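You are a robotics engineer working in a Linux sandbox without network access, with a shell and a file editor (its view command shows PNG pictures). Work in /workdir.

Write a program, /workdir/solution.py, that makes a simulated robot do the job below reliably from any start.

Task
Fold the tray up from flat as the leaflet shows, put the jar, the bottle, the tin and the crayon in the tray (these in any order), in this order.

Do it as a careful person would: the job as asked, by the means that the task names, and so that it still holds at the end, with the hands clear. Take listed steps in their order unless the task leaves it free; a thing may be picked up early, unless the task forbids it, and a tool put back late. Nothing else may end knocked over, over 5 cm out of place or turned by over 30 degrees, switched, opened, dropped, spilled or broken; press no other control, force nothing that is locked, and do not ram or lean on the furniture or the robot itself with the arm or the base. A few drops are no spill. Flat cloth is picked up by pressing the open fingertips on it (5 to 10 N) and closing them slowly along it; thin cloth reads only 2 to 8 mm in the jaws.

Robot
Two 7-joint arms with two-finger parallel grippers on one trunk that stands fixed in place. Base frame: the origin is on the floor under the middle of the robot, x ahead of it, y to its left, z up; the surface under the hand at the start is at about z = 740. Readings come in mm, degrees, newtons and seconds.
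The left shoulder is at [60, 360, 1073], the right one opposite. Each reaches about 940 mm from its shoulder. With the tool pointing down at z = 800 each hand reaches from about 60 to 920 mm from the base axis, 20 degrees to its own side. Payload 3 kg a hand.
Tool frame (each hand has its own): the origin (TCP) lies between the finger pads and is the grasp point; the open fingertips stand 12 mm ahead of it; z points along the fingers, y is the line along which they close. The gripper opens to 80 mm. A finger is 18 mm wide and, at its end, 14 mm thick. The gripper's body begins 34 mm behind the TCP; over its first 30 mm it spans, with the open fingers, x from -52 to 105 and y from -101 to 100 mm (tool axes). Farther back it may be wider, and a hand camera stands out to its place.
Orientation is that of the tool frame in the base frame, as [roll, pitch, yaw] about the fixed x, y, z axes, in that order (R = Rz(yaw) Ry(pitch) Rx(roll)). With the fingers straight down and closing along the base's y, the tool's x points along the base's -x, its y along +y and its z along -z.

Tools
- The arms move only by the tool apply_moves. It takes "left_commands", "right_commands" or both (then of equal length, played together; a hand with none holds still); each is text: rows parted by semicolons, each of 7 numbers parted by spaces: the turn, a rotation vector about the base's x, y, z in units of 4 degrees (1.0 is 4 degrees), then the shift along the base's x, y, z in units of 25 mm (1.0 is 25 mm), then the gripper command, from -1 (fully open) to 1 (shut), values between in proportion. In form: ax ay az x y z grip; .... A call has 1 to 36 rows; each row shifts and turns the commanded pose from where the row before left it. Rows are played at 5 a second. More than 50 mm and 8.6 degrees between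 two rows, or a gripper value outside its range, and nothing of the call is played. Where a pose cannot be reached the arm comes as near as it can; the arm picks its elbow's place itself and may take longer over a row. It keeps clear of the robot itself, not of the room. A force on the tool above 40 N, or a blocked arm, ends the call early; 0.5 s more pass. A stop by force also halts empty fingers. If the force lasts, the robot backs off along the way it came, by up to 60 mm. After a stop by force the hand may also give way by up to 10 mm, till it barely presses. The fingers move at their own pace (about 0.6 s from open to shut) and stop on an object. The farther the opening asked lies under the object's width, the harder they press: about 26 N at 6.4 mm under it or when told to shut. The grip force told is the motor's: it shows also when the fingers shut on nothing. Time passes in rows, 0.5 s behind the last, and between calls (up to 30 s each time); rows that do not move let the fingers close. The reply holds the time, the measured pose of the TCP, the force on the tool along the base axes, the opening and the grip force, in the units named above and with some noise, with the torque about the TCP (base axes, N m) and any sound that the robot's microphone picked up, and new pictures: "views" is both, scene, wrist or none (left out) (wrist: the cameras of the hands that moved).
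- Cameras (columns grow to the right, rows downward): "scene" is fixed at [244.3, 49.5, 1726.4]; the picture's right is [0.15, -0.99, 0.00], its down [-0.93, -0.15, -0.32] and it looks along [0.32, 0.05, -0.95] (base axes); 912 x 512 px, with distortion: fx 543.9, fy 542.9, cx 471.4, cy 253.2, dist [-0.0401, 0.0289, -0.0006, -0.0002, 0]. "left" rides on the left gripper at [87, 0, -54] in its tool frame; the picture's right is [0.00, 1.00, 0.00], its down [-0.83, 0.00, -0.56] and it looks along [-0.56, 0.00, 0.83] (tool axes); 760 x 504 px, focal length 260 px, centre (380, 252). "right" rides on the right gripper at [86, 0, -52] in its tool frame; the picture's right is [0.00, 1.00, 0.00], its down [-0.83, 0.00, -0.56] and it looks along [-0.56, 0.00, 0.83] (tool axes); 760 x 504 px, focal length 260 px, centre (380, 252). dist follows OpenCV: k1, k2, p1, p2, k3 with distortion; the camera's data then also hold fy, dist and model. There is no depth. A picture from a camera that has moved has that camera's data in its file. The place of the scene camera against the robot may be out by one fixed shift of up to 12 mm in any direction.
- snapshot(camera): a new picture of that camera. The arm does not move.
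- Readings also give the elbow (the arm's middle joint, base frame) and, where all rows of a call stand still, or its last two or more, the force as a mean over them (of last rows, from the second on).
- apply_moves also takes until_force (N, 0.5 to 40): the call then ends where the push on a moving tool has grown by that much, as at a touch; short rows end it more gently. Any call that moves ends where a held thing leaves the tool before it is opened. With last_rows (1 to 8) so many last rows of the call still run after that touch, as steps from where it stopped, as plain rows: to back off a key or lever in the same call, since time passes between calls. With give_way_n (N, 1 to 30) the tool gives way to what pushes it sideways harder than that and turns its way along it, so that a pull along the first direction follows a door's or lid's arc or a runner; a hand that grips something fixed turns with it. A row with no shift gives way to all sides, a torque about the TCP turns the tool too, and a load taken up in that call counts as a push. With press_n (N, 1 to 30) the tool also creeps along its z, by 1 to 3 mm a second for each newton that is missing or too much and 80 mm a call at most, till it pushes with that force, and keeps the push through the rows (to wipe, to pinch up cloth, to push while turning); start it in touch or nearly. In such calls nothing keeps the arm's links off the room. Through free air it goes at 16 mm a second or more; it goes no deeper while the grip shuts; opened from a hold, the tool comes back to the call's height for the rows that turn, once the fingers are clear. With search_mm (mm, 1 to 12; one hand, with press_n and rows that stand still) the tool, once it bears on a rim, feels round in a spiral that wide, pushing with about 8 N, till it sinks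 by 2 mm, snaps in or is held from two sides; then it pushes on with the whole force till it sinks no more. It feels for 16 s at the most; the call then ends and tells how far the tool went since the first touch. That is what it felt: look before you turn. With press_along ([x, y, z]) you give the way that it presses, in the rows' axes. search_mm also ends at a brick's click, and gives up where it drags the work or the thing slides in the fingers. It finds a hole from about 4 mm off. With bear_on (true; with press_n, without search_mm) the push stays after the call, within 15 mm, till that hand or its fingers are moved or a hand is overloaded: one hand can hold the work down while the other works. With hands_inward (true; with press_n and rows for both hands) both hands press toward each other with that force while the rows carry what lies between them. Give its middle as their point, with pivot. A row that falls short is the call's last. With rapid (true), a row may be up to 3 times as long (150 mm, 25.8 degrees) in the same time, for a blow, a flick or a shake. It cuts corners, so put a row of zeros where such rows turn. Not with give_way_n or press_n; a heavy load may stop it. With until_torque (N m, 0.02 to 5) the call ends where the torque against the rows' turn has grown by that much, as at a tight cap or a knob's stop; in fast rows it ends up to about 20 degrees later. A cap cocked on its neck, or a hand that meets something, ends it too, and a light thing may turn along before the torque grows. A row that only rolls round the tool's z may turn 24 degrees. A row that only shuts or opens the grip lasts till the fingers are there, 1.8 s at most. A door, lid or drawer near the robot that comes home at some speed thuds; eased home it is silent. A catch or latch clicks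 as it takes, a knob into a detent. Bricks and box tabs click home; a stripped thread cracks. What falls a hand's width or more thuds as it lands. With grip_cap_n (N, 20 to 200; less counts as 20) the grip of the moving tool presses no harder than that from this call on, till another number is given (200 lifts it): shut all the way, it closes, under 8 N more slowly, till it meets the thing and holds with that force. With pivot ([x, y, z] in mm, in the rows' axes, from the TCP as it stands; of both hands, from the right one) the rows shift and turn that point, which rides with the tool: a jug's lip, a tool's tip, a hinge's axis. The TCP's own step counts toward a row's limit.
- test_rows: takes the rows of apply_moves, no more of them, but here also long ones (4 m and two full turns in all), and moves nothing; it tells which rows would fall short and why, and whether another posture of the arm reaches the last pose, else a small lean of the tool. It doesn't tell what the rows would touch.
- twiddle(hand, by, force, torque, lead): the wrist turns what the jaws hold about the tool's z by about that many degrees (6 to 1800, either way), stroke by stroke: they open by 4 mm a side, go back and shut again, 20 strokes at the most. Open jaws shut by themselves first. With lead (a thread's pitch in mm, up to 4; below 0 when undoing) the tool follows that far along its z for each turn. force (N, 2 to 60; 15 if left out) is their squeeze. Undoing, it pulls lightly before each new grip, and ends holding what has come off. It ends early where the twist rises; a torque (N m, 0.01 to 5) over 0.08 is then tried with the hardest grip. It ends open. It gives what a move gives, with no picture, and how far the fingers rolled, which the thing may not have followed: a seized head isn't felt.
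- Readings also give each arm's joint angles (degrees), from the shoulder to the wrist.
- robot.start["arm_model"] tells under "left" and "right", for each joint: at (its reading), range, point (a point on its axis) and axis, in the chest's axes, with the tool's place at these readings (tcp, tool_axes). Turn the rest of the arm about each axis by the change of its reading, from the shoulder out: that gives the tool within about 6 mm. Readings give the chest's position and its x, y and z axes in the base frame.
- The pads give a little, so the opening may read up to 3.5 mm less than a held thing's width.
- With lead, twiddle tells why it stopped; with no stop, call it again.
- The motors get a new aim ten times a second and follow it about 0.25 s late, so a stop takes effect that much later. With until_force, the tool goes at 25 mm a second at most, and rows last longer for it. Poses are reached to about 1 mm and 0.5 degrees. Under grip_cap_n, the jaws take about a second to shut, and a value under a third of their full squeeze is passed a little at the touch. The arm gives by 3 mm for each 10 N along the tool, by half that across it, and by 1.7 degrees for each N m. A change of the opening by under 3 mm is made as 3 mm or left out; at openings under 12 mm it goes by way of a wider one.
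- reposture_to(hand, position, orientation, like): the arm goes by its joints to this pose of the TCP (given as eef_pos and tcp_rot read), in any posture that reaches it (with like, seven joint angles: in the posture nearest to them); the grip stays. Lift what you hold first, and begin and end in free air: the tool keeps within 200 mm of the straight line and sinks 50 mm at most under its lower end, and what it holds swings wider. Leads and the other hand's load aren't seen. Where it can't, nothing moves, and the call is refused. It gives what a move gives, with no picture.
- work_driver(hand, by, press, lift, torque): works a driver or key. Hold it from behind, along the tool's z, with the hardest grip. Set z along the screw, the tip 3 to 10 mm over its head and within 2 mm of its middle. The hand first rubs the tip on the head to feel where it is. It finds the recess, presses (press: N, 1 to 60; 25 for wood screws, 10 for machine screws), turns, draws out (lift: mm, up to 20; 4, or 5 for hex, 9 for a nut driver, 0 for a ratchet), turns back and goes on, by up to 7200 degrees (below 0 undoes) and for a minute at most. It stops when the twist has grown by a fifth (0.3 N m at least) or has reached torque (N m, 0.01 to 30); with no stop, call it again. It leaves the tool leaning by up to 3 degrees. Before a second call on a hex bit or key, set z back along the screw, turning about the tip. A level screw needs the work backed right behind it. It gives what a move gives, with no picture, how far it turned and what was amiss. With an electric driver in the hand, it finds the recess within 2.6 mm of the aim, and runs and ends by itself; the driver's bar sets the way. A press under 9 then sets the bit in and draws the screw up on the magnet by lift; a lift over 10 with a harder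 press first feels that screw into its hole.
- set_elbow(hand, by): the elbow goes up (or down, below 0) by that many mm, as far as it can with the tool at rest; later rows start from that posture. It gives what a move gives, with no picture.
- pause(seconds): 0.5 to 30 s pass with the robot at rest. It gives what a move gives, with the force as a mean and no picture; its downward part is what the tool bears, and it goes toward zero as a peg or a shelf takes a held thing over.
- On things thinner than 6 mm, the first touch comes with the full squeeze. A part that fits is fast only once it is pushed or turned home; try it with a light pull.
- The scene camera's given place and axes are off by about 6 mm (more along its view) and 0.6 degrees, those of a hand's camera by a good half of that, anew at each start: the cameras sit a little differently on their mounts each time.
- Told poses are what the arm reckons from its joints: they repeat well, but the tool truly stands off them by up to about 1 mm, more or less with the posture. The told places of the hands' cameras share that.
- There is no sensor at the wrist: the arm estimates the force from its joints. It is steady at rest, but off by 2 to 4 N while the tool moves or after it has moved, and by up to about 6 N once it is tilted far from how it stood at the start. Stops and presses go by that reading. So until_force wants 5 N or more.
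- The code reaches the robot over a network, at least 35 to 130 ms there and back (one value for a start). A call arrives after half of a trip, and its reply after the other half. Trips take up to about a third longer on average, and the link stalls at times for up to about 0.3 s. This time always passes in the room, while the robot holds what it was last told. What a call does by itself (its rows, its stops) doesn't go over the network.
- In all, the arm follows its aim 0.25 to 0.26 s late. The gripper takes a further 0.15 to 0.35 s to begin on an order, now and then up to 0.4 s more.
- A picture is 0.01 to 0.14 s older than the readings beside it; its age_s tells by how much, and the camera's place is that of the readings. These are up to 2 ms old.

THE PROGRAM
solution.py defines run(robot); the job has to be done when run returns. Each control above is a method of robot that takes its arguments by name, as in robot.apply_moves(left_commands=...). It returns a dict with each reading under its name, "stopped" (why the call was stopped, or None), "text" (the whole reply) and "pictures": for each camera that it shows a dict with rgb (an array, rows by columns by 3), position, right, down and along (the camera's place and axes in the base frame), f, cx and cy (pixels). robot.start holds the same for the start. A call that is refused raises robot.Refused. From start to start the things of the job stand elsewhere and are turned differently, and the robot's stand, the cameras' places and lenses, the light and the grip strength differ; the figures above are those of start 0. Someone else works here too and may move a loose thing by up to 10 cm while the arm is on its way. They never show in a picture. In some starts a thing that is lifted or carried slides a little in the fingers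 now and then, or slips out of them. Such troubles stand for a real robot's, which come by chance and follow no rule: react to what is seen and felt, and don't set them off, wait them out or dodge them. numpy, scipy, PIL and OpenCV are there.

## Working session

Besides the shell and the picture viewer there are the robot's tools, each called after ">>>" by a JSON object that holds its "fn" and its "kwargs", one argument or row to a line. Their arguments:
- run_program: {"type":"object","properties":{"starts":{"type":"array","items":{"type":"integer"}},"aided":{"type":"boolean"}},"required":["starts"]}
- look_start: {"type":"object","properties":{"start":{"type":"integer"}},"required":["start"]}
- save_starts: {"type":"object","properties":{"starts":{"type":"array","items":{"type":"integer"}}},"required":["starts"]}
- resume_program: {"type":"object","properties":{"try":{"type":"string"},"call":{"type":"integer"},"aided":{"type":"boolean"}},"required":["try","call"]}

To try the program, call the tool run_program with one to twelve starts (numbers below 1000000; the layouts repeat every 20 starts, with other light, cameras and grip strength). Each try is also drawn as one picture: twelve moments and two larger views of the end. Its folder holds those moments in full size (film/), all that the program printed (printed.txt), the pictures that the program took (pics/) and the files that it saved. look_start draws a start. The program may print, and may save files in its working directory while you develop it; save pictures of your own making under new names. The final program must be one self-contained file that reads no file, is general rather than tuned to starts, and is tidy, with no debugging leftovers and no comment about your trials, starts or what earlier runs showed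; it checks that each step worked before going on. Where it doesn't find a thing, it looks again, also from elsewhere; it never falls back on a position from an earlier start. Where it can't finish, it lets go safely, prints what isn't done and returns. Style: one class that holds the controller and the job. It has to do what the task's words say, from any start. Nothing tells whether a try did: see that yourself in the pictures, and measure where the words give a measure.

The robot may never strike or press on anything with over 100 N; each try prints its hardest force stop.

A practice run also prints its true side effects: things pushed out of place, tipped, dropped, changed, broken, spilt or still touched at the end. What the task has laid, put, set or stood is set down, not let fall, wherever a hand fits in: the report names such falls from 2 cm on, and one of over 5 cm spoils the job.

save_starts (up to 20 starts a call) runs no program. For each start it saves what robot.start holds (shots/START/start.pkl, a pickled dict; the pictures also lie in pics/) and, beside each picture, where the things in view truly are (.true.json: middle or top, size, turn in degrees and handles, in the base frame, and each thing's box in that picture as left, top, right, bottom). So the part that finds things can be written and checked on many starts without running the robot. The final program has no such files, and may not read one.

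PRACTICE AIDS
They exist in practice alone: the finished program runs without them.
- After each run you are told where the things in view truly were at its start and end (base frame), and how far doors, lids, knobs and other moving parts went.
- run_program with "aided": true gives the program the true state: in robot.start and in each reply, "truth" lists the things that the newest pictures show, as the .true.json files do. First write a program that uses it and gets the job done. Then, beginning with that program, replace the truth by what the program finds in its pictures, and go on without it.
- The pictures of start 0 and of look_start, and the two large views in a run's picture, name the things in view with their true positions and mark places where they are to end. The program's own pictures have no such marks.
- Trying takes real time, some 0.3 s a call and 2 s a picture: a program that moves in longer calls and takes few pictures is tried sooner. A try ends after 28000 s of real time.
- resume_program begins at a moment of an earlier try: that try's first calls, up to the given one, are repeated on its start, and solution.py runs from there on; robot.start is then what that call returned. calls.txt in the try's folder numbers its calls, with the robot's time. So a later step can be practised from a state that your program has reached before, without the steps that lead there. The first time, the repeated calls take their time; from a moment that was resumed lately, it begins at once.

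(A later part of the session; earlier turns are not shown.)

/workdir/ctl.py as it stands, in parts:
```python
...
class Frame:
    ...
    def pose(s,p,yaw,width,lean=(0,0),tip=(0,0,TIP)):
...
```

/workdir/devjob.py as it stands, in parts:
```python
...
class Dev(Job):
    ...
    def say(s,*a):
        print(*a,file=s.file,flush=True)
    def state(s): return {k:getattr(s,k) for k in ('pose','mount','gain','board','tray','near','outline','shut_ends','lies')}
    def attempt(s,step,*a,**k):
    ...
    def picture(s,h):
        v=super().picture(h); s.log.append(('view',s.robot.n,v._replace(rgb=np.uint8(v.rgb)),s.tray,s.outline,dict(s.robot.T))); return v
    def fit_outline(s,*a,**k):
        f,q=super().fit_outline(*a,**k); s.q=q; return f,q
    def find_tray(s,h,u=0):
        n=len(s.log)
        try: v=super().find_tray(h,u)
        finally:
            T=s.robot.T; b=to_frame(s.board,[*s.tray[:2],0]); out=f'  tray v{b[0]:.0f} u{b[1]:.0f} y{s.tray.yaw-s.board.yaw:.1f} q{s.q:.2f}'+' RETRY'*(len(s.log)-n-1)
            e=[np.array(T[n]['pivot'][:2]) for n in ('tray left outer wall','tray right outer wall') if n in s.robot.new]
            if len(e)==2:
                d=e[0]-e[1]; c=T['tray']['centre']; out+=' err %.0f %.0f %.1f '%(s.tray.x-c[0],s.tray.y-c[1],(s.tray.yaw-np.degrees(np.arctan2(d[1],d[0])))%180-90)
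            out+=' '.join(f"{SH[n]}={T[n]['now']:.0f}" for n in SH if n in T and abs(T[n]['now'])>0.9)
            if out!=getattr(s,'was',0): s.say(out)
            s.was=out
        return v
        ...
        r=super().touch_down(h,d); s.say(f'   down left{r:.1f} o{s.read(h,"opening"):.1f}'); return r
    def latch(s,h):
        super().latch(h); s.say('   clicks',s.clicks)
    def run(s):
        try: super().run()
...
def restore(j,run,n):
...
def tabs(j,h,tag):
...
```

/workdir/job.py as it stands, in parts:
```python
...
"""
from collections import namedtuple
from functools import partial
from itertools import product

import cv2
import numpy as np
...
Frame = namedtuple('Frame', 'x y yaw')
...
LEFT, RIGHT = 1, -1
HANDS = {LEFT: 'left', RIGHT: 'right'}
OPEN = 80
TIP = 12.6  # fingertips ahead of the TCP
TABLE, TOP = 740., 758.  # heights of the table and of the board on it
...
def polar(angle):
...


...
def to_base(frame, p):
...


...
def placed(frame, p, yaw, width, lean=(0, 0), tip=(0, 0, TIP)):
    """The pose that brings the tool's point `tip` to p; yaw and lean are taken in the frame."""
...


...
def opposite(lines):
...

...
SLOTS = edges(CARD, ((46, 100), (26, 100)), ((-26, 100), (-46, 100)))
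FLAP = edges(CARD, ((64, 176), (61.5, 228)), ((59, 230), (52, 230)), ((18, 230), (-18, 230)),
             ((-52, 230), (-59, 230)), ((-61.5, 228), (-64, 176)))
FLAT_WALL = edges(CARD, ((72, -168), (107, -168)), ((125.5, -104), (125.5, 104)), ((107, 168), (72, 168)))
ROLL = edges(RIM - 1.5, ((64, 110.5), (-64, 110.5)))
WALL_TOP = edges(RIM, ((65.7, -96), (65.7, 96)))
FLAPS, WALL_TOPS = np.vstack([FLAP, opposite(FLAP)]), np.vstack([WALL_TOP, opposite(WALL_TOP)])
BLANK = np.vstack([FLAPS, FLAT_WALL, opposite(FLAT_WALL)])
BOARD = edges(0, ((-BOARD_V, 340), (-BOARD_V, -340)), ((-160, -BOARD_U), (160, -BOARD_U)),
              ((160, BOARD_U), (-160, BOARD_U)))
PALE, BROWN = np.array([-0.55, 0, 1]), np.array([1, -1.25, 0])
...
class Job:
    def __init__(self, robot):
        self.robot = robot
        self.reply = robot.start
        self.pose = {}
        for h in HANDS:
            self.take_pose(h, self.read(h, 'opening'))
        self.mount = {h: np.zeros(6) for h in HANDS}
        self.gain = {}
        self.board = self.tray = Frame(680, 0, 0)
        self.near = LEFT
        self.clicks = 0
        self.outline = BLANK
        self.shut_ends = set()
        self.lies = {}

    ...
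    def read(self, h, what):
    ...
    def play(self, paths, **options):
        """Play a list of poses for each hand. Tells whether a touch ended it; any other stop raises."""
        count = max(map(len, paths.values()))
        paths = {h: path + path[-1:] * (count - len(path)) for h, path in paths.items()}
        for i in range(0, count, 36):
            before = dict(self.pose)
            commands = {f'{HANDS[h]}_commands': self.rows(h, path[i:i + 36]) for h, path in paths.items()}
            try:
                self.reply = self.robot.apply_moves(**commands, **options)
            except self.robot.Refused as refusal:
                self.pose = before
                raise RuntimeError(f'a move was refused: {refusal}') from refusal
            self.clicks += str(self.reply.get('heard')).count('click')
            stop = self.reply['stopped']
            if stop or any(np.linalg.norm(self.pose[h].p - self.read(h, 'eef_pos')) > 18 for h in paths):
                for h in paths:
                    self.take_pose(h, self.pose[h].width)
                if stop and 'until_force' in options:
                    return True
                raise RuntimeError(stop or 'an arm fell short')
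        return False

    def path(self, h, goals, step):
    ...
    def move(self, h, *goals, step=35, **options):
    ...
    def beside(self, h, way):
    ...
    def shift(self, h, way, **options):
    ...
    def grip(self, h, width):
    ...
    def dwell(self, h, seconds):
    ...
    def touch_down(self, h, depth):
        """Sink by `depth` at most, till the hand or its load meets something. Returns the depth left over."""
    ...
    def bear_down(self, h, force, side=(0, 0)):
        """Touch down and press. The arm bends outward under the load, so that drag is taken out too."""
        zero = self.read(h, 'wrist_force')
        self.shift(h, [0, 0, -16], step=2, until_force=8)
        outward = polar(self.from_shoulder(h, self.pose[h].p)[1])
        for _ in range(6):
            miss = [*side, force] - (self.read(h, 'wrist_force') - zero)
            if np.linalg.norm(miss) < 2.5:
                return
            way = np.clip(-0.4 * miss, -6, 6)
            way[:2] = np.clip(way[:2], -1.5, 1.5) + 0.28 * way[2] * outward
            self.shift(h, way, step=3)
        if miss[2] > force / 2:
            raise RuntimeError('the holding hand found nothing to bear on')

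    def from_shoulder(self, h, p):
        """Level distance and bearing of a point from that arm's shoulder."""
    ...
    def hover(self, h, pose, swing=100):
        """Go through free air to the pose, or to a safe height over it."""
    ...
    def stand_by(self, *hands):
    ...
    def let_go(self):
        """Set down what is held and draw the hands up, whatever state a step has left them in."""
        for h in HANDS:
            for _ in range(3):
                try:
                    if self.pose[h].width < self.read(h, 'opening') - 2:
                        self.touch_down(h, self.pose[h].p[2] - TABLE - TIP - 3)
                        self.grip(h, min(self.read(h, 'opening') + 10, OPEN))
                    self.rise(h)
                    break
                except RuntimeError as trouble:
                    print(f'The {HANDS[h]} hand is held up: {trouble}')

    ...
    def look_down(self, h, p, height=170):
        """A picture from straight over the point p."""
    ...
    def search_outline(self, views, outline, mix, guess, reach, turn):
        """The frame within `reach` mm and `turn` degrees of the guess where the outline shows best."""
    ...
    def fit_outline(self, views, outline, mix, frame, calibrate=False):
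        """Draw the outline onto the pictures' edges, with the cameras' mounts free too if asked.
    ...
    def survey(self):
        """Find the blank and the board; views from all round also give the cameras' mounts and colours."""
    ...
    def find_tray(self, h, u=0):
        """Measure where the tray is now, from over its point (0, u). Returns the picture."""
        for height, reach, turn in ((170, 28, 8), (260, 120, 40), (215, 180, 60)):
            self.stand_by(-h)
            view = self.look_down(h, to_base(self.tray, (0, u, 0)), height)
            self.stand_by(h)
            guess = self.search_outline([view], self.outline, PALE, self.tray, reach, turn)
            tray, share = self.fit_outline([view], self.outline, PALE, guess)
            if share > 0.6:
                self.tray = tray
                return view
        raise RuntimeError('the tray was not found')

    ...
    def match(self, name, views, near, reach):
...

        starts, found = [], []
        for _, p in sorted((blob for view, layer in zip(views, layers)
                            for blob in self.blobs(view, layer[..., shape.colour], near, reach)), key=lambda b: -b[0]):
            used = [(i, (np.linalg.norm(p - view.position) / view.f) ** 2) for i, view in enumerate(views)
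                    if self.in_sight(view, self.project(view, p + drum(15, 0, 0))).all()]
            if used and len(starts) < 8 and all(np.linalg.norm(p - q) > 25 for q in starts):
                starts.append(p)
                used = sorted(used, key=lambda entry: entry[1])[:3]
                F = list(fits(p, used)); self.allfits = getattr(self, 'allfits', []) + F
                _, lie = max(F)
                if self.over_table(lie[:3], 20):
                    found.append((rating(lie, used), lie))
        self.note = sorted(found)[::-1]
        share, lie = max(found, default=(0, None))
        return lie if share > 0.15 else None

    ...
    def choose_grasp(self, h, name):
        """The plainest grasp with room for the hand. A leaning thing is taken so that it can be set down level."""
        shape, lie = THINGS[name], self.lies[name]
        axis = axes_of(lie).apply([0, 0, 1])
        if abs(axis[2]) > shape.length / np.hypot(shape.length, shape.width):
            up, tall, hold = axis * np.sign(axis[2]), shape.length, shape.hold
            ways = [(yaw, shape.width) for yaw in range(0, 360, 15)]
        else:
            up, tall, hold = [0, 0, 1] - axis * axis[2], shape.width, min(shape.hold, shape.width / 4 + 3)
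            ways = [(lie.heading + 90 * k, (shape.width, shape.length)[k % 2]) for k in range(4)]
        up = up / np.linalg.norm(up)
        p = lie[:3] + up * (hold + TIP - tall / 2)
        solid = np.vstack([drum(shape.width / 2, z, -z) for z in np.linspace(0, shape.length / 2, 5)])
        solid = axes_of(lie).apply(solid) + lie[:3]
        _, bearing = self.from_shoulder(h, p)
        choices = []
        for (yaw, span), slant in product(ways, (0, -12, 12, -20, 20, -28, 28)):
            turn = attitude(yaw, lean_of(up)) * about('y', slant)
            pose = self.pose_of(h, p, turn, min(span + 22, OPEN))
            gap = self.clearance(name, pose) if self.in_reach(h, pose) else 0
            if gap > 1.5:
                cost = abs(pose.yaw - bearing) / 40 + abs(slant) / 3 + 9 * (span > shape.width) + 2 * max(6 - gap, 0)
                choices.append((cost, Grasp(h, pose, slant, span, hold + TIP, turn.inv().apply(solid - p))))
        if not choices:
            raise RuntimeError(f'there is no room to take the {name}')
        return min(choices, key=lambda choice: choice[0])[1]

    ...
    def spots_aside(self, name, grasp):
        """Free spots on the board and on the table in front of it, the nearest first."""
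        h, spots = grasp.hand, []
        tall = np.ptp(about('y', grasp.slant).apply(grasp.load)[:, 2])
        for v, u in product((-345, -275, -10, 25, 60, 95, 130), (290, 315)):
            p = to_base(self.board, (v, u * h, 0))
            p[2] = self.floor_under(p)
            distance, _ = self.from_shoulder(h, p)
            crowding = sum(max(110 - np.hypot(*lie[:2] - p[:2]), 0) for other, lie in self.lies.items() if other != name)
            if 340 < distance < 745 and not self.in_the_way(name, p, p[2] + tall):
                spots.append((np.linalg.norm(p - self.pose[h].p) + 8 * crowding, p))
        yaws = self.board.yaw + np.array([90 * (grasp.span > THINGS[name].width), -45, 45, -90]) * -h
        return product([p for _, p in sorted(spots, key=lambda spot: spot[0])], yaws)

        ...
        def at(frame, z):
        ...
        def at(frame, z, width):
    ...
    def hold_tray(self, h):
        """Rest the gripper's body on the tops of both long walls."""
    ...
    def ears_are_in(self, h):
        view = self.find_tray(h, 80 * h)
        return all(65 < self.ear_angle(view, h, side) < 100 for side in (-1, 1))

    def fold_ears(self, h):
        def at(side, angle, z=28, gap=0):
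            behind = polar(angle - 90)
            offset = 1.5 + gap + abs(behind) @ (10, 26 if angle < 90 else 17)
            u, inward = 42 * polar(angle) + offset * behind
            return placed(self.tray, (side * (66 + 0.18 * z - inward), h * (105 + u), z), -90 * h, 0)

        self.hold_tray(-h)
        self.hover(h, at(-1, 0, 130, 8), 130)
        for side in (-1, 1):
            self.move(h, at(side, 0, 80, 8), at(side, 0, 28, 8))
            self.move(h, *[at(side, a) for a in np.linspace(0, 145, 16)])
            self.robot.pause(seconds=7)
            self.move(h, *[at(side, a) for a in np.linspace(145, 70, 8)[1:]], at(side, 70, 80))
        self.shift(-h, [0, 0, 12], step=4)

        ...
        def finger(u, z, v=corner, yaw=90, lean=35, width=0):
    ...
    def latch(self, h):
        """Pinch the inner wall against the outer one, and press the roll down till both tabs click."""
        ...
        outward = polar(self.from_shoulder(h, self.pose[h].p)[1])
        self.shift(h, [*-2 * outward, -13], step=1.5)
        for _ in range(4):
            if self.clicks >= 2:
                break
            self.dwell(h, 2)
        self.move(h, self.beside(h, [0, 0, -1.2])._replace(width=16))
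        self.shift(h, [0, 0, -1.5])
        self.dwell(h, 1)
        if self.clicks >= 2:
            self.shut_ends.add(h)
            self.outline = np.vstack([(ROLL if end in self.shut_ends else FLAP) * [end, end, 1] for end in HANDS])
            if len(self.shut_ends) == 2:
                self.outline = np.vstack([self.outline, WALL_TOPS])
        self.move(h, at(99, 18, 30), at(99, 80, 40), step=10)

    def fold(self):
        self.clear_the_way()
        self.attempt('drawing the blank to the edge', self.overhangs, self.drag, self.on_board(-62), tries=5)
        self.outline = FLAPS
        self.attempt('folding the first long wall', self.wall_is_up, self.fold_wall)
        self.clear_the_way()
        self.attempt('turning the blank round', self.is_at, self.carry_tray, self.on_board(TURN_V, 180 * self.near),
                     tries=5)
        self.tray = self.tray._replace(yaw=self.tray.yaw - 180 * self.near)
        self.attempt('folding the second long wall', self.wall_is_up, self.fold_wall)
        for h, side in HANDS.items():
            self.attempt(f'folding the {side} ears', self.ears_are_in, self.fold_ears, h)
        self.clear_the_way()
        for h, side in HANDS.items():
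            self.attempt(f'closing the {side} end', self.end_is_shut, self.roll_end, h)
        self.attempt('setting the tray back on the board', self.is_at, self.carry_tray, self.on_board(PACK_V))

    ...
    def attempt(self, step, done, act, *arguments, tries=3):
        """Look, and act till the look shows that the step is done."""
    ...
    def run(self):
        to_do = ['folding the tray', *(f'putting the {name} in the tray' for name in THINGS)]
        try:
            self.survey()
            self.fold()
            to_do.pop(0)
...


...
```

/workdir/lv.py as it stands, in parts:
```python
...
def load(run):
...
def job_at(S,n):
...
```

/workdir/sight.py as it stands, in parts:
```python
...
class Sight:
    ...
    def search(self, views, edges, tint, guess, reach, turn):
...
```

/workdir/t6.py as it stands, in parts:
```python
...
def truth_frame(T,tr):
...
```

```bash
cd /workdir && cp job.py job_v1.py && python3 - <<'EOF'
s=open('/workdir/job.py').read()
def rep(a,b):
    global s
    assert s.count(a)==1,(s.count(a),a)
    s=s.replace(a,b)
rep("""FLAPS, WALL_TOPS = np.vstack([FLAP, opposite(FLAP)]), np.vstack([WALL_TOP, opposite(WALL_TOP)])
BLANK = np.vstack([FLAPS, FLAT_WALL, opposite(FLAT_WALL)])
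""","""ENDS = {'flat': np.vstack([FLAP, SLOTS, SLOTS]), 'rolled': np.zeros((0, 2, 3)), 'shut': ROLL}  # a flap may curl up
BLANK = np.vstack([FLAP, FLAT_WALL, opposite(FLAP), opposite(FLAT_WALL)])
""")
rep("""        self.outline = BLANK
        self.shut_ends = set()
""","""        self.ends = dict.fromkeys(HANDS, 'flat')
""")
rep("""                    if self.pose[h].width < self.read(h, 'opening') - 2:
                        self.touch_down(h, self.pose[h].p[2] - TABLE - TIP - 3)
                        self.grip(h, min(self.read(h, 'opening') + 10, OPEN))
""","""                    self.dwell(h, 1)
                    if self.pose[h].width < self.read(h, 'opening') - 2:
                        self.touch_down(h, self.pose[h].p[2] - TABLE - TIP - 3)
                    self.grip(h, min(self.read(h, 'opening') + 10, OPEN))
""")
rep("""        for height, reach, turn in ((170, 28, 8), (260, 120, 40), (215, 180, 60)):
            self.stand_by(-h)
            view = self.look_down(h, to_base(self.tray, (0, u, 0)), height)
            self.stand_by(h)
            guess = self.search_outline([view], self.outline, PALE, self.tray, reach, turn)
            tray, share = self.fit_outline([view], self.outline, PALE, guess)
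            if share > 0.6:
""","""        outline = np.vstack([ENDS[self.ends[LEFT]], opposite(ENDS[self.ends[RIGHT]])])
        if 'flat' not in self.ends.values():
            outline = np.vstack([outline, WALL_TOP, opposite(WALL_TOP)])
        for height, reach, turn in ((170, 120, 20), (260, 140, 40), (215, 180, 60)):
            self.stand_by(-h)
            view = self.look_down(h, to_base(self.tray, (0, u, 0)), height)
            self.stand_by(h)
            guesses = [self.search_outline([view], outline, PALE, self.tray, *span) for span in ((28, 8), (reach, turn))]
            tray, share = max((self.fit_outline([view], outline, PALE, guess) for guess in guesses), key=itemgetter(1))
            if share > 0.5:
""")
rep("from itertools import product\n","from itertools import product\nfrom operator import itemgetter\n")
rep("key=lambda entry: entry[1])","key=itemgetter(1))")
rep("key=lambda choice: choice[0])","key=itemgetter(0))")
rep("key=lambda spot: spot[0])","key=itemgetter(0))")
rep("""        self.outline = FLAPS
""","")
rep("""        self.find_tray(h, 80 * h)
        return h in self.shut_ends
""","""        if self.ends[h] == 'rolled' and self.clicks >= 2:
            self.ends[h] = 'shut'
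        view = self.find_tray(h, 80 * h)
        if self.fit_outline([view], FLAP * [h, h, 1], PALE, self.tray)[1] > 0.8:
            self.ends[h] = 'flat'
        return self.ends[h] == 'shut'
""")
rep("""        self.hold_tray(-h)
        self.hover(h, finger(243, 120))
        self.move(h, finger(243, 15), finger(243, -5))
        self.move(h, finger(224, -5), step=4)
        self.move(h, *map(rising, np.linspace(0, 92, 19)[1:]))
        self.move(h, *map(tipping, range(15, 66, 10)), *map(astride, range(72, 137, 8)))
        self.latch(h)
""","""        def gathering(u, z):
            return placed(self.tray, (0, h * u, z), 0, OPEN, (0, 45 * h), (0, h * OPEN / 2, TIP))

        self.hold_tray(-h)
        if self.ends[h] == 'flat':
            self.hover(h, finger(243, 120))
            self.move(h, finger(243, 15), finger(243, -5))
            self.move(h, finger(224, -5), step=4)
            self.move(h, *map(rising, np.linspace(0, 92, 19)[1:]))
            self.ends[h], self.clicks = 'rolled', 0
            self.move(h, *map(tipping, range(15, 66, 10)), *map(astride, range(72, 137, 8)))
        else:  # it has sprung open again
            self.hover(h, gathering(170, 120))
            self.move(h, gathering(170, 32))
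            self.move(h, gathering(110.5, 40), *map(astride, range(96, 137, 8)), step=8)
        self.latch(h)
""")
a=s.index("        self.clicks = 0\n        self.move(h, at(84"); b=s.index("    def fold(self):")
s=s[:a]+'''        self.move(h, at(84, 18, 26.5), at(91, 19, 19.5), at(98, 19.5, 12.5))
        for ease in (0.4, 0.5, 0.6, 0.3, 0.7):
            self.move(h, at(99, 19.5, 12.5))
            pinched = self.grip(h, 0)
            if pinched < 11:
                self.press_roll(h, pinched + ease)
                if self.clicks >= 2:
                    self.move(h, self.beside(h, [0, 0, -1.2])._replace(width=16))
                    self.shift(h, [0, 0, -1.5])
                    self.dwell(h, 1)
                    break
                self.move(h, at(99, 19.5, pinched + ease))
            self.grip(h, 24)
        self.move(h, at(99, 18, 30), at(99, 80, 40), step=10)

    def press_roll(self, h, width):
        """Ease the pinch, so that the inner wall can slide, and bear on the roll with the gripper's body."""
        self.grip(h, width)
        self.dwell(h, 1.6)
        if self.read(h, 'grasp_force') < 12:
            outward = polar(self.from_shoulder(h, self.pose[h].p)[1])
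            self.shift(h, [*-2 * outward, -13], step=1.5)
            for _ in range(3):
                if self.clicks < 2:
                    self.dwell(h, 2)

'''+s[b:]
rep("""            self.survey()
            self.fold()""","""            self.attempt('finding the tray', lambda: self.gain, self.survey)
            self.fold()""")
open('/workdir/job.py','w').write(s)

d=open('/workdir/devjob.py').read()
d=d.replace("'near','outline','shut_ends','lies')","'near','ends','clicks','lies')").replace("s.tray,s.outline,dict","s.tray,dict(s.ends),dict")
d=d.replace("""    def latch(s,h):
        super().latch(h); s.say('   clicks',s.clicks)
""","""    def press_roll(s,h,w):
        z=s.read(h,'wrist_force')[2]; super().press_roll(h,w); s.say(f'   press w{w:.1f} o{s.read(h,"opening"):.1f} g{s.read(h,"grasp_force"):.0f} F{s.read(h,"wrist_force")[2]-z:.0f} clicks',s.clicks)
""")
d=d.replace("f,q=super().fit_outline(*a,**k); s.q=q; return f,q","f,q=super().fit_outline(*a,**k); s.q=[*getattr(s,'q',[0])[-1:],q]; return f,q").replace("q{s.q:.2f}","q{max(s.q):.2f}")
open('/workdir/devjob.py','w').write(d)
EOF
grep -n "" runs/040_start8/calls.txt | sed -n 280,290p | cut -c1-150; grep -n "" runs/040_start2/calls.txt | sed -n 286,296p | cut -c1-150
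cat > solution.py <<'EOF'
import sys; sys.path.insert(0,'/workdir')
from devjob import *
def run(robot):
    j=Dev(robot)
    if robot.start['time_s']>550: run,n,h,ends='040_start2',256,RIGHT,{LEFT:'shut',RIGHT:'rolled'}
    else: run,n,h,ends='040_start8',252,LEFT,{LEFT:'rolled',RIGHT:'flat'}
    P=dict(j.pose); restore(j,run,n); j.pose=P; j.ends=ends; j.clicks=0
    try: j.attempt('closing',j.end_is_shut,j.roll_end,h)
    finally: print(open('log.txt').read())
EOF
```

```text
280:280 528.9 s apply_moves
281:281 531.3 s apply_moves
282:282 532.5 s apply_moves
283:283 534.0 s apply_moves
284:284 537.4 s reposture_to
285:285 538.4 s apply_moves
286:286 539.8 s apply_moves
287:287 543.5 s reposture_to
288:288 544.5 s apply_moves
289:289 544.6 s snapshot
290:290 547.9 s reposture_to
286:286 570.2 s apply_moves
287:287 573.2 s apply_moves
288:288 574.4 s apply_moves
289:289 576.0 s apply_moves
290:290 579.6 s reposture_to
291:291 580.6 s apply_moves
292:292 581.7 s apply_moves
293:293 585.3 s reposture_to
294:294 586.2 s apply_moves
295:295 586.3 s snapshot
296:296 589.9 s reposture_to
```

>>> {"fn": "resume_program", "kwargs": {
  "try": "040_start8",
  "call": 283,
  "aided": true
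}}

```text
start 8: the program ran to its end; ended at 759 s after 121 calls; force stops 0; side effects: none; picture: runs/044_start8/film.png
truly, at the start (base frame, mm): tray middle [693.0, -69.0, 759.0], turned -93.0 degrees; jar middle [862.0, 153.0, 784.0], turned -31.0 degrees; tray inside top [697.0, -69.0, 761.0], turned -93.0 degrees; bottle middle [832.0, -359.0, 784.0], turned -79.0 degrees; tin middle [592.0, 158.0, 770.0], turned 131.0 degrees; crayon middle [563.0, -378.0, 767.0], turned -175.0 degrees; tray left front ear middle [605.0, 70.0, 759.0], turned to 0.0 degrees (shut 90.0, open 0.0); tray left inner wall middle [703.0, 132.0, 759.0], turned to 0.0 degrees (shut 90.0, open 0.0); tray left wall top middle [701.0, 100.0, 759.0], turned to 0.0 degrees (shut 90.0, open 0.0); tray left outer wall middle [700.0, 68.0, 759.0], turned to 0.0 degrees (shut 90.0, open 0.0); tray right inner wall middle [684.0, -271.0, 759.0], turned to 0.0 degrees (shut 90.0, open 0.0); tray right wall top middle [685.0, -239.0, 759.0], turned to 0.0 degrees (shut 90.0, open 0.0); tray right front ear middle [593.0, -199.0, 759.0], turned to 0.0 degrees (shut 90.0, open 0.0); tray front wall middle [598.0, -65.0, 759.0], turned to 0.0 degrees (shut 90.0, open 0.0); tray right outer wall middle [687.0, -207.0, 759.0], turned to 0.0 degrees (shut 90.0, open 0.0); tray right back ear middle [781.0, -208.0, 759.0], turned to 0.0 degrees (shut 90.0, open 0.0)
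truly, at the end (base frame, mm): tray middle [581.0, -81.0, 759.0], turned 87.0 degrees; jar middle [862.0, 153.0, 784.0], turned -31.0 degrees; tray inside top [577.0, -81.0, 761.0], turned 87.0 degrees; bottle middle [832.0, -359.0, 784.0], turned -79.0 degrees; tin middle [723.0, 219.0, 770.0], turned 143.0 degrees; crayon middle [691.0, -386.0, 767.0], turned 177.0 degrees; tray left inner wall middle [571.0, -283.0, 760.0], turned to 0.7 degrees (shut 90.0, open 0.0); tray left wall top middle [572.0, -251.0, 760.0], turned to 0.6 degrees (shut 90.0, open 0.0); tray left back ear middle [538.0, -188.0, 788.0], turned to 83.4 degrees (shut 90.0, open 0.0); tray left outer wall middle [574.0, -219.0, 759.0], turned to -0.0 degrees (shut 90.0, open 0.0); tray left front ear middle [613.0, -190.0, 788.0], turned to 86.2 degrees (shut 90.0, open 0.0); tray right wall top middle [587.0, 24.0, 818.0], turned to 83.4 degrees (shut 90.0, open 0.0); tray right outer wall middle [587.0, 27.0, 789.0], turned to 89.5 degrees (shut 90.0, open 0.0); tray right inner wall middle [587.0, 20.0, 790.0], turned to 95.9 degrees (shut 90.0, open 0.0); tray right front ear middle [625.0, 22.0, 788.0], turned to 89.6 degrees (shut 90.0, open 0.0); tray back wall middle [514.0, -78.0, 789.0], turned to 87.9 degrees (shut 90.0, open 0.0)
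truly, parts that move: tray left front ear turns from 90 (shut) to 0 (open) degrees: 0 at the start, -21.2 to 149.6 on the way, 86.2 at the end; tray left inner wall turns from 90 (shut) to 0 (open) degrees: 0 at the start, 0 to 1.2 on the way, 0.7 at the end; tray left wall top turns from 90 (shut) to 0 (open) degrees: 0 at the start, 0 to 1.4 on the way, 0.6 at the end; tray left outer wall turns from 90 (shut) to 0 (open) degrees: 0 at the start, 0 to 7.1 on the way, -0 at the end; tray right inner wall turns from 90 (shut) to 0 (open) degrees: 0 at the start, -0.1 to 120 on the way, 95.9 at the end; tray right wall top turns from 90 (shut) to 0 (open) degrees: 0 at the start, 0 to 84.2 on the way, 83.4 at the end; tray right front ear turns from 90 (shut) to 0 (open) degrees: 0 at the start, -21.2 to 148.8 on the way, 89.6 at the end; tray front wall turns from 90 (shut) to 0 (open) degrees: 0 at the start, 0 to 143.9 on the way, 87.9 at the end
#252 t0 closing
  tray v-137 u-13 y-0.5 q0.74 err 0 -4 -0.1 F=86 B=84 LF=87 LB=84 RF=88 RB=87 Lt=1 Li=1 Ro=52 Rt=40 Ri=67
   press w9.0 o9.4 g6 F16 clicks 0
   press w9.4 o9.6 g5 F15 clicks 0
   press w9.7 o9.6 g4 F14 clicks 0
   press w9.4 o9.6 g5 F16 clicks 0
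   press w9.8 o9.1 g45 F15 clicks 0
  tray v-137 u-16 y-0.7 q0.74 err -0 -3 -0.0 F=84 B=85 LF=86 LB=84 RF=90 RB=90 Ro=90 Rt=73 Ri=106
   press w9.3 o9.6 g5 F13 clicks 0
   press w9.6 o9.6 g4 F13 clicks 2
  tray v-136 u-19 y-0.4 q0.82 err 0 -3 -0.3 F=88 B=88 LF=86 LB=83 RF=90 RB=90 Ro=90 Rt=83 Ri=96
```

>>> {"fn": "resume_program", "kwargs": {
  "try": "040_start2",
  "call": 289,
  "aided": true
}}

```text
start 2: the program ran to its end; ended at 646 s after 36 calls; force stops 0; side effects: none; picture: runs/045_start2/film.png
truly, at the start (base frame, mm): tray middle [595.0, 75.0, 759.0], turned -90.0 degrees; jar middle [742.0, 308.0, 784.0], turned 155.0 degrees; tray inside top [599.0, 75.0, 761.0], turned -90.0 degrees; bottle middle [751.0, -200.0, 784.0], turned -33.0 degrees; tin middle [550.0, 406.0, 770.0], turned -21.0 degrees; crayon middle [535.0, -281.0, 765.0], turned 82.0 degrees; tray left inner wall middle [596.0, 277.0, 759.0], turned to -0.0 degrees (shut 90.0, open 0.0); tray left wall top middle [596.0, 245.0, 759.0], turned to -0.0 degrees (shut 90.0, open 0.0); tray left outer wall middle [596.0, 213.0, 759.0], turned to 0.0 degrees (shut 90.0, open 0.0); tray left front ear middle [501.0, 210.0, 759.0], turned to 0.0 degrees (shut 90.0, open 0.0); tray left back ear middle [690.0, 209.0, 759.0], turned to 0.0 degrees (shut 90.0, open 0.0); tray right inner wall middle [595.0, -127.0, 759.0], turned to -0.0 degrees (shut 90.0, open 0.0); tray right wall top middle [595.0, -95.0, 759.0], turned to -0.0 degrees (shut 90.0, open 0.0); tray right front ear middle [501.0, -59.0, 759.0], turned to 0.0 degrees (shut 90.0, open 0.0); tray right outer wall middle [595.0, -62.0, 759.0], turned to 0.0 degrees (shut 90.0, open 0.0); tray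 front wall middle [500.0, 75.0, 759.0], turned to -0.0 degrees (shut 90.0, open 0.0)
truly, at the end (base frame, mm): tray middle [483.0, 77.0, 759.0], turned 90.0 degrees; jar middle [742.0, 308.0, 784.0], turned 155.0 degrees; tray inside top [479.0, 77.0, 761.0], turned 90.0 degrees; bottle middle [751.0, -200.0, 784.0], turned -33.0 degrees; tin middle [612.0, 391.0, 770.0], turned -21.0 degrees; crayon middle [534.0, -297.0, 760.0], turned 90.0 degrees; tray right wall top middle [482.0, 183.0, 818.0], turned to 89.6 degrees (shut 90.0, open 0.0); tray left wall top middle [484.0, -28.0, 818.0], turned to 88.3 degrees (shut 90.0, open 0.0); tray right outer wall middle [482.0, 186.0, 789.0], turned to 89.5 degrees (shut 90.0, open 0.0); tray left outer wall middle [484.0, -31.0, 789.0], turned to 89.5 degrees (shut 90.0, open 0.0); tray left back ear middle [447.0, -28.0, 788.0], turned to 89.6 degrees (shut 90.0, open 0.0); tray right inner wall middle [482.0, 179.0, 789.0], turned to 89.7 degrees (shut 90.0, open 0.0); tray left inner wall middle [484.0, -24.0, 789.0], turned to 90.9 degrees (shut 90.0, open 0.0); tray right front ear middle [519.0, 183.0, 788.0], turned to 89.6 degrees (shut 90.0, open 0.0); tray left front ear middle [521.0, -27.0, 788.0], turned to 89.6 degrees (shut 90.0, open 0.0); tray back wall middle [416.0, 77.0, 789.0], turned to 89.3 degrees (shut 90.0, open 0.0)
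truly, parts that move: tray left inner wall turns from 90 (shut) to 0 (open) degrees: -0 at the start, -0 to 109.4 on the way, 90.9 at the end; tray left wall top turns from 90 (shut) to 0 (open) degrees: -0 at the start, -0 to 99.7 on the way, 88.3 at the end; tray left outer wall turns from 90 (shut) to 0 (open) degrees: 0 at the start, 0 to 90.4 on the way, 89.5 at the end; tray left front ear turns from 90 (shut) to 0 (open) degrees: 0 at the start, 0 to 90 on the way, 89.6 at the end; tray left back ear turns from 90 (shut) to 0 (open) degrees: 0 at the start, 0 to 90 on the way, 89.6 at the end; tray right inner wall turns from 90 (shut) to 0 (open) degrees: -0 at the start, -0 to 89.7 on the way, 89.7 at the end; tray right wall top turns from 90 (shut) to 0 (open) degrees: -0 at the start, -0 to 90 on the way, 89.6 at the end; tray right front ear turns from 90 (shut) to 0 (open) degrees: 0 at the start, 0 to 89.6 on the way, 89.6 at the end
#256 t0 closing
  tray v-136 u2 y0.6 q0.64 err 1 2 -0.0 F=88 B=88 LF=90 LB=90 RF=90 RB=90 Lo=90 Lt=70 Li=109 Ro=90 Rt=90 Ri=89
   press w9.6 o9.7 g3 F17 clicks 2
  tray v-138 u2 y0.7 q1.00 err -0 1 0.0 F=89 B=89 LF=90 LB=90 RF=90 RB=90 Lo=90 Lt=88 Li=91 Ro=90 Rt=90 Ri=90
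```

```bash
cd /workdir && cat > t14.py <<'EOF'
from lv import *
from t6 import truth_frame
np.set_printoptions(precision=2,suppress=True,linewidth=200)
B2=np.vstack([BLANK,SLOTS,opposite(SLOTS)])
for run in ['040_start8','040_start7','040_start13','039_start26']:
    V,S=load(run); J=job_at(S,100); T={}
    for x in V[:8]: T.update(x[4])
    f=truth_frame(T,Frame(0,0,0)); print(run)
    for h in HANDS:
        vs=[x[1] for x in V[:8] if x[1].hand==h]
        K=job_at(S,100); print('  joint',K.mount[h]); K.mount={k:np.zeros(6) for k in HANDS}
        r,q=K.fit_outline(vs,B2,PALE,f,True); print('  own  ',K.mount[h],np.array(r)-f,[ '%.1f'%(K.fit_outline([v],B2,PALE,f)[0].y-f.y) for v in vs])
        # fingers: symmetry axis of the finger pads in the picture
        v=vs[-1]; g=v.rgb.sum(2); 
        cols=[]
        for row in (345,355,365):
            L=g[row,250:340]; R=g[row,420:510]
            cols.append((250+np.argmax(np.diff(cv2.blur(L[None],(3,1))[0]))+1+420+np.argmin(np.diff(cv2.blur(R[None],(3,1))[0]))+1)/2-380)
        m=K.mount[h]; mj=J.mount[h]
        pred=lambda m: (-m[0]/105*260-np.radians(m[4])*260+np.radians(m[5])*100)
        print('  finger mid px',cols,'pred own %.1f joint %.1f'%(pred(m),pred(mj)))
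EOF
python3 t14.py
```

```text
040_start8
  joint [ 0.57 -0.32 -1.78  0.01  0.04  0.43]
  own   [ 0.9  -0.11 -1.17 -0.07 -0.06  0.67] [-0.31 -2.38 -0.32] ['-2.4', '-3.7', '-2.2', '-2.4']
  finger mid px [np.float64(0.0), np.float64(-0.5), np.float64(0.0)] pred own -0.8 joint -0.9
  joint [ 5.27 -2.26 -6.63 -0.   -0.15 -0.05]
  own   [ 4.89 -2.32 -6.52 -0.03 -0.12 -0.07] [ 0.47 -1.24  0.02] ['-0.8', '-0.7', '-1.6', '-1.1']
  finger mid px [np.float64(-10.5), np.float64(-18.0), np.float64(-10.5)] pred own -11.7 joint -12.4
040_start7
  joint [-0.83  2.17  0.2  -0.29 -0.08  0.18]
  own   [-0.69  1.95  0.22 -0.31 -0.07  0.09] [0.18 0.35 0.02] ['0.4', '-0.1', '0.4', '0.3']
  finger mid px [np.float64(3.0), np.float64(2.5), np.float64(3.0)] pred own 2.2 joint 2.8
  joint [ 1.21  6.72  2.61 -0.07 -0.28  0.04]
  own   [ 1.19  6.98  3.12 -0.11 -0.2  -0.12] [-0.72  1.25  0.03] ['1.9', '1.3', '0.8', '1.3']
  finger mid px [np.float64(-1.5), np.float64(-2.0), np.float64(-1.5)] pred own -2.3 joint -1.7
040_start13
  joint [-0.99 -0.03  1.74 -0.14 -0.06 -0.05]
  own   [-0.94 -0.14  1.72 -0.15 -0.06 -0.04] [-0.35 -0.8  -0.28] ['-0.5', '-1.4', '-0.8', '-0.7']
  finger mid px [np.float64(3.0), np.float64(3.0), np.float64(3.5)] pred own 2.5 joint 2.6
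  joint [ 0.43 -0.19 -4.53  0.16 -0.38 -0.13]
  own   [ 0.43  0.14 -4.46  0.19 -0.36 -0.2 ] [-0.6  -1.09 -0.15] ['-1.0', '0.1', '-1.3', '-1.1']
  finger mid px [np.float64(2.0), np.float64(1.5), np.float64(1.5)] pred own 0.2 joint 0.4
039_start26
  joint [ 3.3   0.84  0.07 -0.01  0.08 -0.19]
  own   [ 3.1   1.46  0.46  0.05  0.08 -0.11] [ 0.61 -0.2   0.07] ['-0.4', '-0.8', '-0.1', '-0.3']
  finger mid px [np.float64(-9.0), np.float64(21.0), np.float64(-9.5)] pred own -8.2 joint -8.9
  joint [ 4.39  1.2   3.85  0.47 -0.4  -0.2 ]
  own   [ 4.11  0.85  3.75  0.47 -0.4  -0.07] [ 1.47 -1.02  0.02] ['-0.5', '-0.9', '-1.3', '-0.9']
  finger mid px [np.float64(-10.0), np.float64(-9.5), np.float64(25.0)] pred own -8.5 joint -9.4
```

```bash
cd /workdir && python3 - <<'EOF'
s=open('/workdir/job.py').read()
def rep(a,b):
    global s
    assert s.count(a)==1,(s.count(a),a)
    s=s.replace(a,b)
rep('''        """Touch down and press. The arm bends outward under the load, so that drag is taken out too."""
        zero = self.read(h, 'wrist_force')
        self.shift(h, [0, 0, -16], step=2, until_force=8)
        outward''','''        zero = self.read(h, 'wrist_force')
        self.shift(h, [0, 0, -16], step=2, until_force=8)
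        self.press(h, zero, force, side)

    def press(self, h, zero, force, side=(0, 0)):
        """Press down with a force over `zero`. The arm bends outward under the load, so that is taken out too."""
        outward''')
rep("the holding hand found nothing to bear on","the hand found nothing to bear on")
a=s.index("            if pinched < 11:"); b=s.index("    def fold(self):")
s=s[:a]+'''            if pinched < 11:
                self.press_roll(h, pinched + ease)
                if self.clicks >= 2:
                    break
                self.move(h, at(99, 19.5, pinched + ease))
            self.grip(h, 24)
        self.move(h, at(99, 18, 30), at(99, 80, 40), step=10)

    def press_roll(self, h, width):
        """Ease the pinch, so that the inner wall can slide, and bear on the roll with the gripper's body."""
        self.grip(h, width)
        self.dwell(h, 1.6)
        if self.read(h, 'grasp_force') > 12:
            return
        zero = self.read(h, 'wrist_force')
        self.shift(h, [0, 0, -6], step=1.5)
        for force in (20, 24, 27):
            self.press(h, zero, force)
            self.dwell(h, 2)
            if self.clicks >= 2:
                self.move(h, self.beside(h, [0, 0, -1.2])._replace(width=16))
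                self.press(h, zero, 22)
                self.dwell(h, 1)
                return

'''+s[b:]
open('/workdir/job.py','w').write(s)
EOF
cat > solution.py <<'EOF'
import sys; sys.path.insert(0,'/workdir')
from devjob import *
class D(Dev):
    on=False
    def play(s,paths,**o):
        r=super().play(paths,**o)
        if s.on and LEFT in paths: tabs(s,LEFT,str(s.robot.n))
        return r
    def latch(s,h):
        s.on=True; tabs(s,h,'astr'); super().latch(h); s.on=False
    def hold_tray(s,h):
        super().hold_tray(h); s.F0=s.read(-h,'wrist_force')
def run(robot):
    j=D(robot); run,n,h='040_start8',252,LEFT
    restore(j,run,n); j.clicks=0
    try: j.attempt('closing',j.end_is_shut,j.roll_end,h,tries=1)
    finally: print(open('log.txt').read())
EOF
```

```text
(no output)
```

>>> {"fn": "resume_program", "kwargs": {
  "try": "040_start8",
  "call": 252,
  "aided": true
}}

```text
start 8: the program crashed; ended at 532 s after 40 calls; force stops 0; side effects: none; picture: runs/046_start8/film.png
truly, at the start (base frame, mm): tray middle [693.0, -69.0, 759.0], turned -93.0 degrees; jar middle [862.0, 153.0, 784.0], turned -31.0 degrees; tray inside top [697.0, -69.0, 761.0], turned -93.0 degrees; bottle middle [832.0, -359.0, 784.0], turned -79.0 degrees; tin middle [592.0, 158.0, 770.0], turned 131.0 degrees; crayon middle [563.0, -378.0, 767.0], turned -175.0 degrees; tray left front ear middle [605.0, 70.0, 759.0], turned to 0.0 degrees (shut 90.0, open 0.0); tray left inner wall middle [703.0, 132.0, 759.0], turned to 0.0 degrees (shut 90.0, open 0.0); tray left wall top middle [701.0, 100.0, 759.0], turned to 0.0 degrees (shut 90.0, open 0.0); tray left outer wall middle [700.0, 68.0, 759.0], turned to 0.0 degrees (shut 90.0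, open 0.0); tray right inner wall middle [684.0, -271.0, 759.0], turned to 0.0 degrees (shut 90.0, open 0.0); tray right wall top middle [685.0, -239.0, 759.0], turned to 0.0 degrees (shut 90.0, open 0.0); tray right front ear middle [593.0, -199.0, 759.0], turned to 0.0 degrees (shut 90.0, open 0.0); tray front wall middle [598.0, -65.0, 759.0], turned to 0.0 degrees (shut 90.0, open 0.0); tray right outer wall middle [687.0, -207.0, 759.0], turned to 0.0 degrees (shut 90.0, open 0.0); tray right back ear middle [781.0, -208.0, 759.0], turned to 0.0 degrees (shut 90.0, open 0.0)
truly, at the end (base frame, mm): tray middle [580.0, -56.0, 759.0], turned 87.0 degrees; jar middle [862.0, 153.0, 784.0], turned -31.0 degrees; tray inside top [576.0, -56.0, 761.0], turned 87.0 degrees; bottle middle [832.0, -359.0, 784.0], turned -79.0 degrees; tin middle [723.0, 219.0, 770.0], turned 143.0 degrees; crayon middle [690.0, -386.0, 767.0], turned 177.0 degrees; tray right wall top middle [589.0, 89.0, 808.0], turned to 37.1 degrees (shut 90.0, open 0.0); tray right inner wall middle [587.0, 65.0, 827.0], turned to 58.2 degrees (shut 90.0, open 0.0); tray left inner wall middle [568.0, -258.0, 761.0], turned to 0.7 degrees (shut 90.0, open 0.0); tray left wall top middle [570.0, -226.0, 760.0], turned to 0.8 degrees (shut 90.0, open 0.0); tray right outer wall middle [587.0, 70.0, 782.0], turned to 50.9 degrees (shut 90.0, open 0.0); tray right back ear middle [546.0, 52.0, 790.0], turned to 87.5 degrees (shut 90.0, open 0.0); tray right front ear middle [625.0, 47.0, 789.0], turned to 87.8 degrees (shut 90.0, open 0.0); tray left back ear middle [534.0, -161.0, 790.0], turned to 84.6 degrees (shut 90.0, open 0.0); tray left outer wall middle [572.0, -193.0, 760.0], turned to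 0.2 degrees (shut 90.0, open 0.0); tray left front ear middle [613.0, -165.0, 789.0], turned to 87.4 degrees (shut 90.0, open 0.0)
truly, parts that move: tray left front ear turns from 90 (shut) to 0 (open) degrees: 0 at the start, -21.2 to 149.6 on the way, 87.4 at the end; tray left inner wall turns from 90 (shut) to 0 (open) degrees: 0 at the start, 0 to 0.7 on the way, 0.7 at the end; tray left wall top turns from 90 (shut) to 0 (open) degrees: 0 at the start, 0 to 0.8 on the way, 0.8 at the end; tray left outer wall turns from 90 (shut) to 0 (open) degrees: 0 at the start, 0 to 0.7 on the way, 0.2 at the end; tray right inner wall turns from 90 (shut) to 0 (open) degrees: 0 at the start, -0.1 to 106.5 on the way, 58.2 at the end; tray right wall top turns from 90 (shut) to 0 (open) degrees: 0 at the start, 0 to 69.7 on the way, 37.1 at the end; tray right front ear turns from 90 (shut) to 0 (open) degrees: 0 at the start, -21.2 to 148.8 on the way, 87.8 at the end; tray front wall turns from 90 (shut) to 0 (open) degrees: 0 at the start, 0 to 143.9 on the way, 85.9 at the end
astr   at -0.3 95.0 31.5 cmd -0.0 94.7 30.7 F -1 3 1 o36.5 g1 c0 89.0 67.9 67.3 tab u60.35 z21.17
270    at -0.1 93.5 19.5 cmd 0.0 93.7 18.0 F -0 2 4 o33.4 g2 c0 90.3 65.8 84.6 tab u72.47 z10.97
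#273 While closing: stopped in row 3 (left hand): the held thing left the tool; the commanded pose is now the measured one
274    at -0.2 104.2 19.3 cmd -0.3 104.3 19.2 F -2 0 -2 o12.0 g2 c0 89.7 69.7 106.5 tab u97.54 z3.21
276    at -0.2 104.2 19.4 cmd -0.3 104.3 19.2 F -1 0 -1 o22.3 g2 c0 88.8 63.8 99.4 tab u84.80 z6.69
278    at -0.0 104.4 122.0 cmd -0.3 104.3 122.4 F -1 1 -0 o22.1 g0 c0 
286    at -0.1 104.3 122.3 cmd -0.3 104.3 122.4 F -0 1 0 o79.9 g0 c0 50.9 37.1 58.2 tab u95.88 z86.27
289    at -51.3 79.6 168.3 cmd -51.3 79.5 168.3 F 0 2 -1 o79.9 g0 c0 50.9 37.1 58.2 tab u95.88 z86.27
#252 t0 closing
  tray v-139 u-2 y-0.6 q0.88 err 0 -3 -0.2 F=86 B=82 LF=88 LB=85 RF=88 RB=87
!! #273 While closing: stopped in row 3 (left hand): the held thing left the tool; the commanded pose is now the measured one
  tray v-138 u5 y-0.7 q0.74 err 0 -4 -0.3 F=86 B=84 LF=87 LB=85 RF=88 RB=88 Ro=51 Rt=37 Ri=58

Traceback (most recent call last):
  File "solution.py", line 16, in run
    try: j.attempt('closing',j.end_is_shut,j.roll_end,h,tries=1)
         ~~~~~~~~~^^^^^^^^^^^^^^^^^^^^^^^^^^^^^^^^^^^^^^^^^^^^^^
  File "/workdir/devjob.py", line 27, in attempt
    return super().attempt(step,*a,**k)
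           ~~~~~~~~~~~~~~~^^^^^^^^^^^^^
  File "/workdir/job.py", line 1057, in attempt
    raise RuntimeError(f'{step} did not succeed')
RuntimeError: closing did not succeed
```

```bash
cd /workdir && python3 - <<'EOF'
s=open('/workdir/job.py').read()
def rep(a,b):
    global s
    assert s.count(a)==1,(s.count(a),a)
    s=s.replace(a,b)
rep("""                if stop and 'until_force' in options:
                    return True
""","""                slip = re.search(r'row (\\d+).*left the tool', stop or '')
                if slip and all(before[h].width for h in paths):  # open fingers have merely lost touch with the card
                    onward = i + int(slip[1]) - 1
                    return self.play({h: self.path(h, path[onward:], 35) for h, path in paths.items()}, **options)
                if stop and not slip and 'until_force' in options:
                    return True
""")
rep('from collections import','import re\nfrom collections import')
open('/workdir/job.py','w').write(s)
EOF
sed -n '/def play/,/def path/p' job.py; grep -n "def press" job.py; cat solution.py | head -5
```

```text
    def play(self, paths, **options):
        """Play a list of poses for each hand. Tells whether a touch ended it; any other stop raises."""
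        count = max(map(len, paths.values()))
        paths = {h: path + path[-1:] * (count - len(path)) for h, path in paths.items()}
        for i in range(0, count, 36):
            before = dict(self.pose)
            commands = {f'{HANDS[h]}_commands': self.rows(h, path[i:i + 36]) for h, path in paths.items()}
            try:
                self.reply = self.robot.apply_moves(**commands, **options)
            except self.robot.Refused as refusal:
                self.pose = before
                raise RuntimeError(f'a move was refused: {refusal}') from refusal
            self.clicks += str(self.reply.get('heard')).count('click')
            stop = self.reply['stopped']
            if stop or any(np.linalg.norm(self.pose[h].p - self.read(h, 'eef_pos')) > 18 for h in paths):
                for h in paths:
                    self.take_pose(h, self.pose[h].width)
                slip = re.search(r'row (\d+).*left the tool', stop or '')
                if slip and all(before[h].width for h in paths):  # open fingers have merely lost touch with the card
                    onward = i + int(slip[1]) - 1
                    return self.play({h: self.path(h, path[onward:], 35) for h, path in paths.items()}, **options)
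                if stop and not slip and 'until_force' in options:
                    return True
                raise RuntimeError(stop or 'an arm fell short')
        return False

    def path(self, h, goals, step):
238:    def press(self, h, zero, force, side=(0, 0)):
1016:    def press_roll(self, h, width):
import sys; sys.path.insert(0,'/workdir')
from devjob import *
class D(Dev):
    on=False
    def play(s,paths,**o):
```

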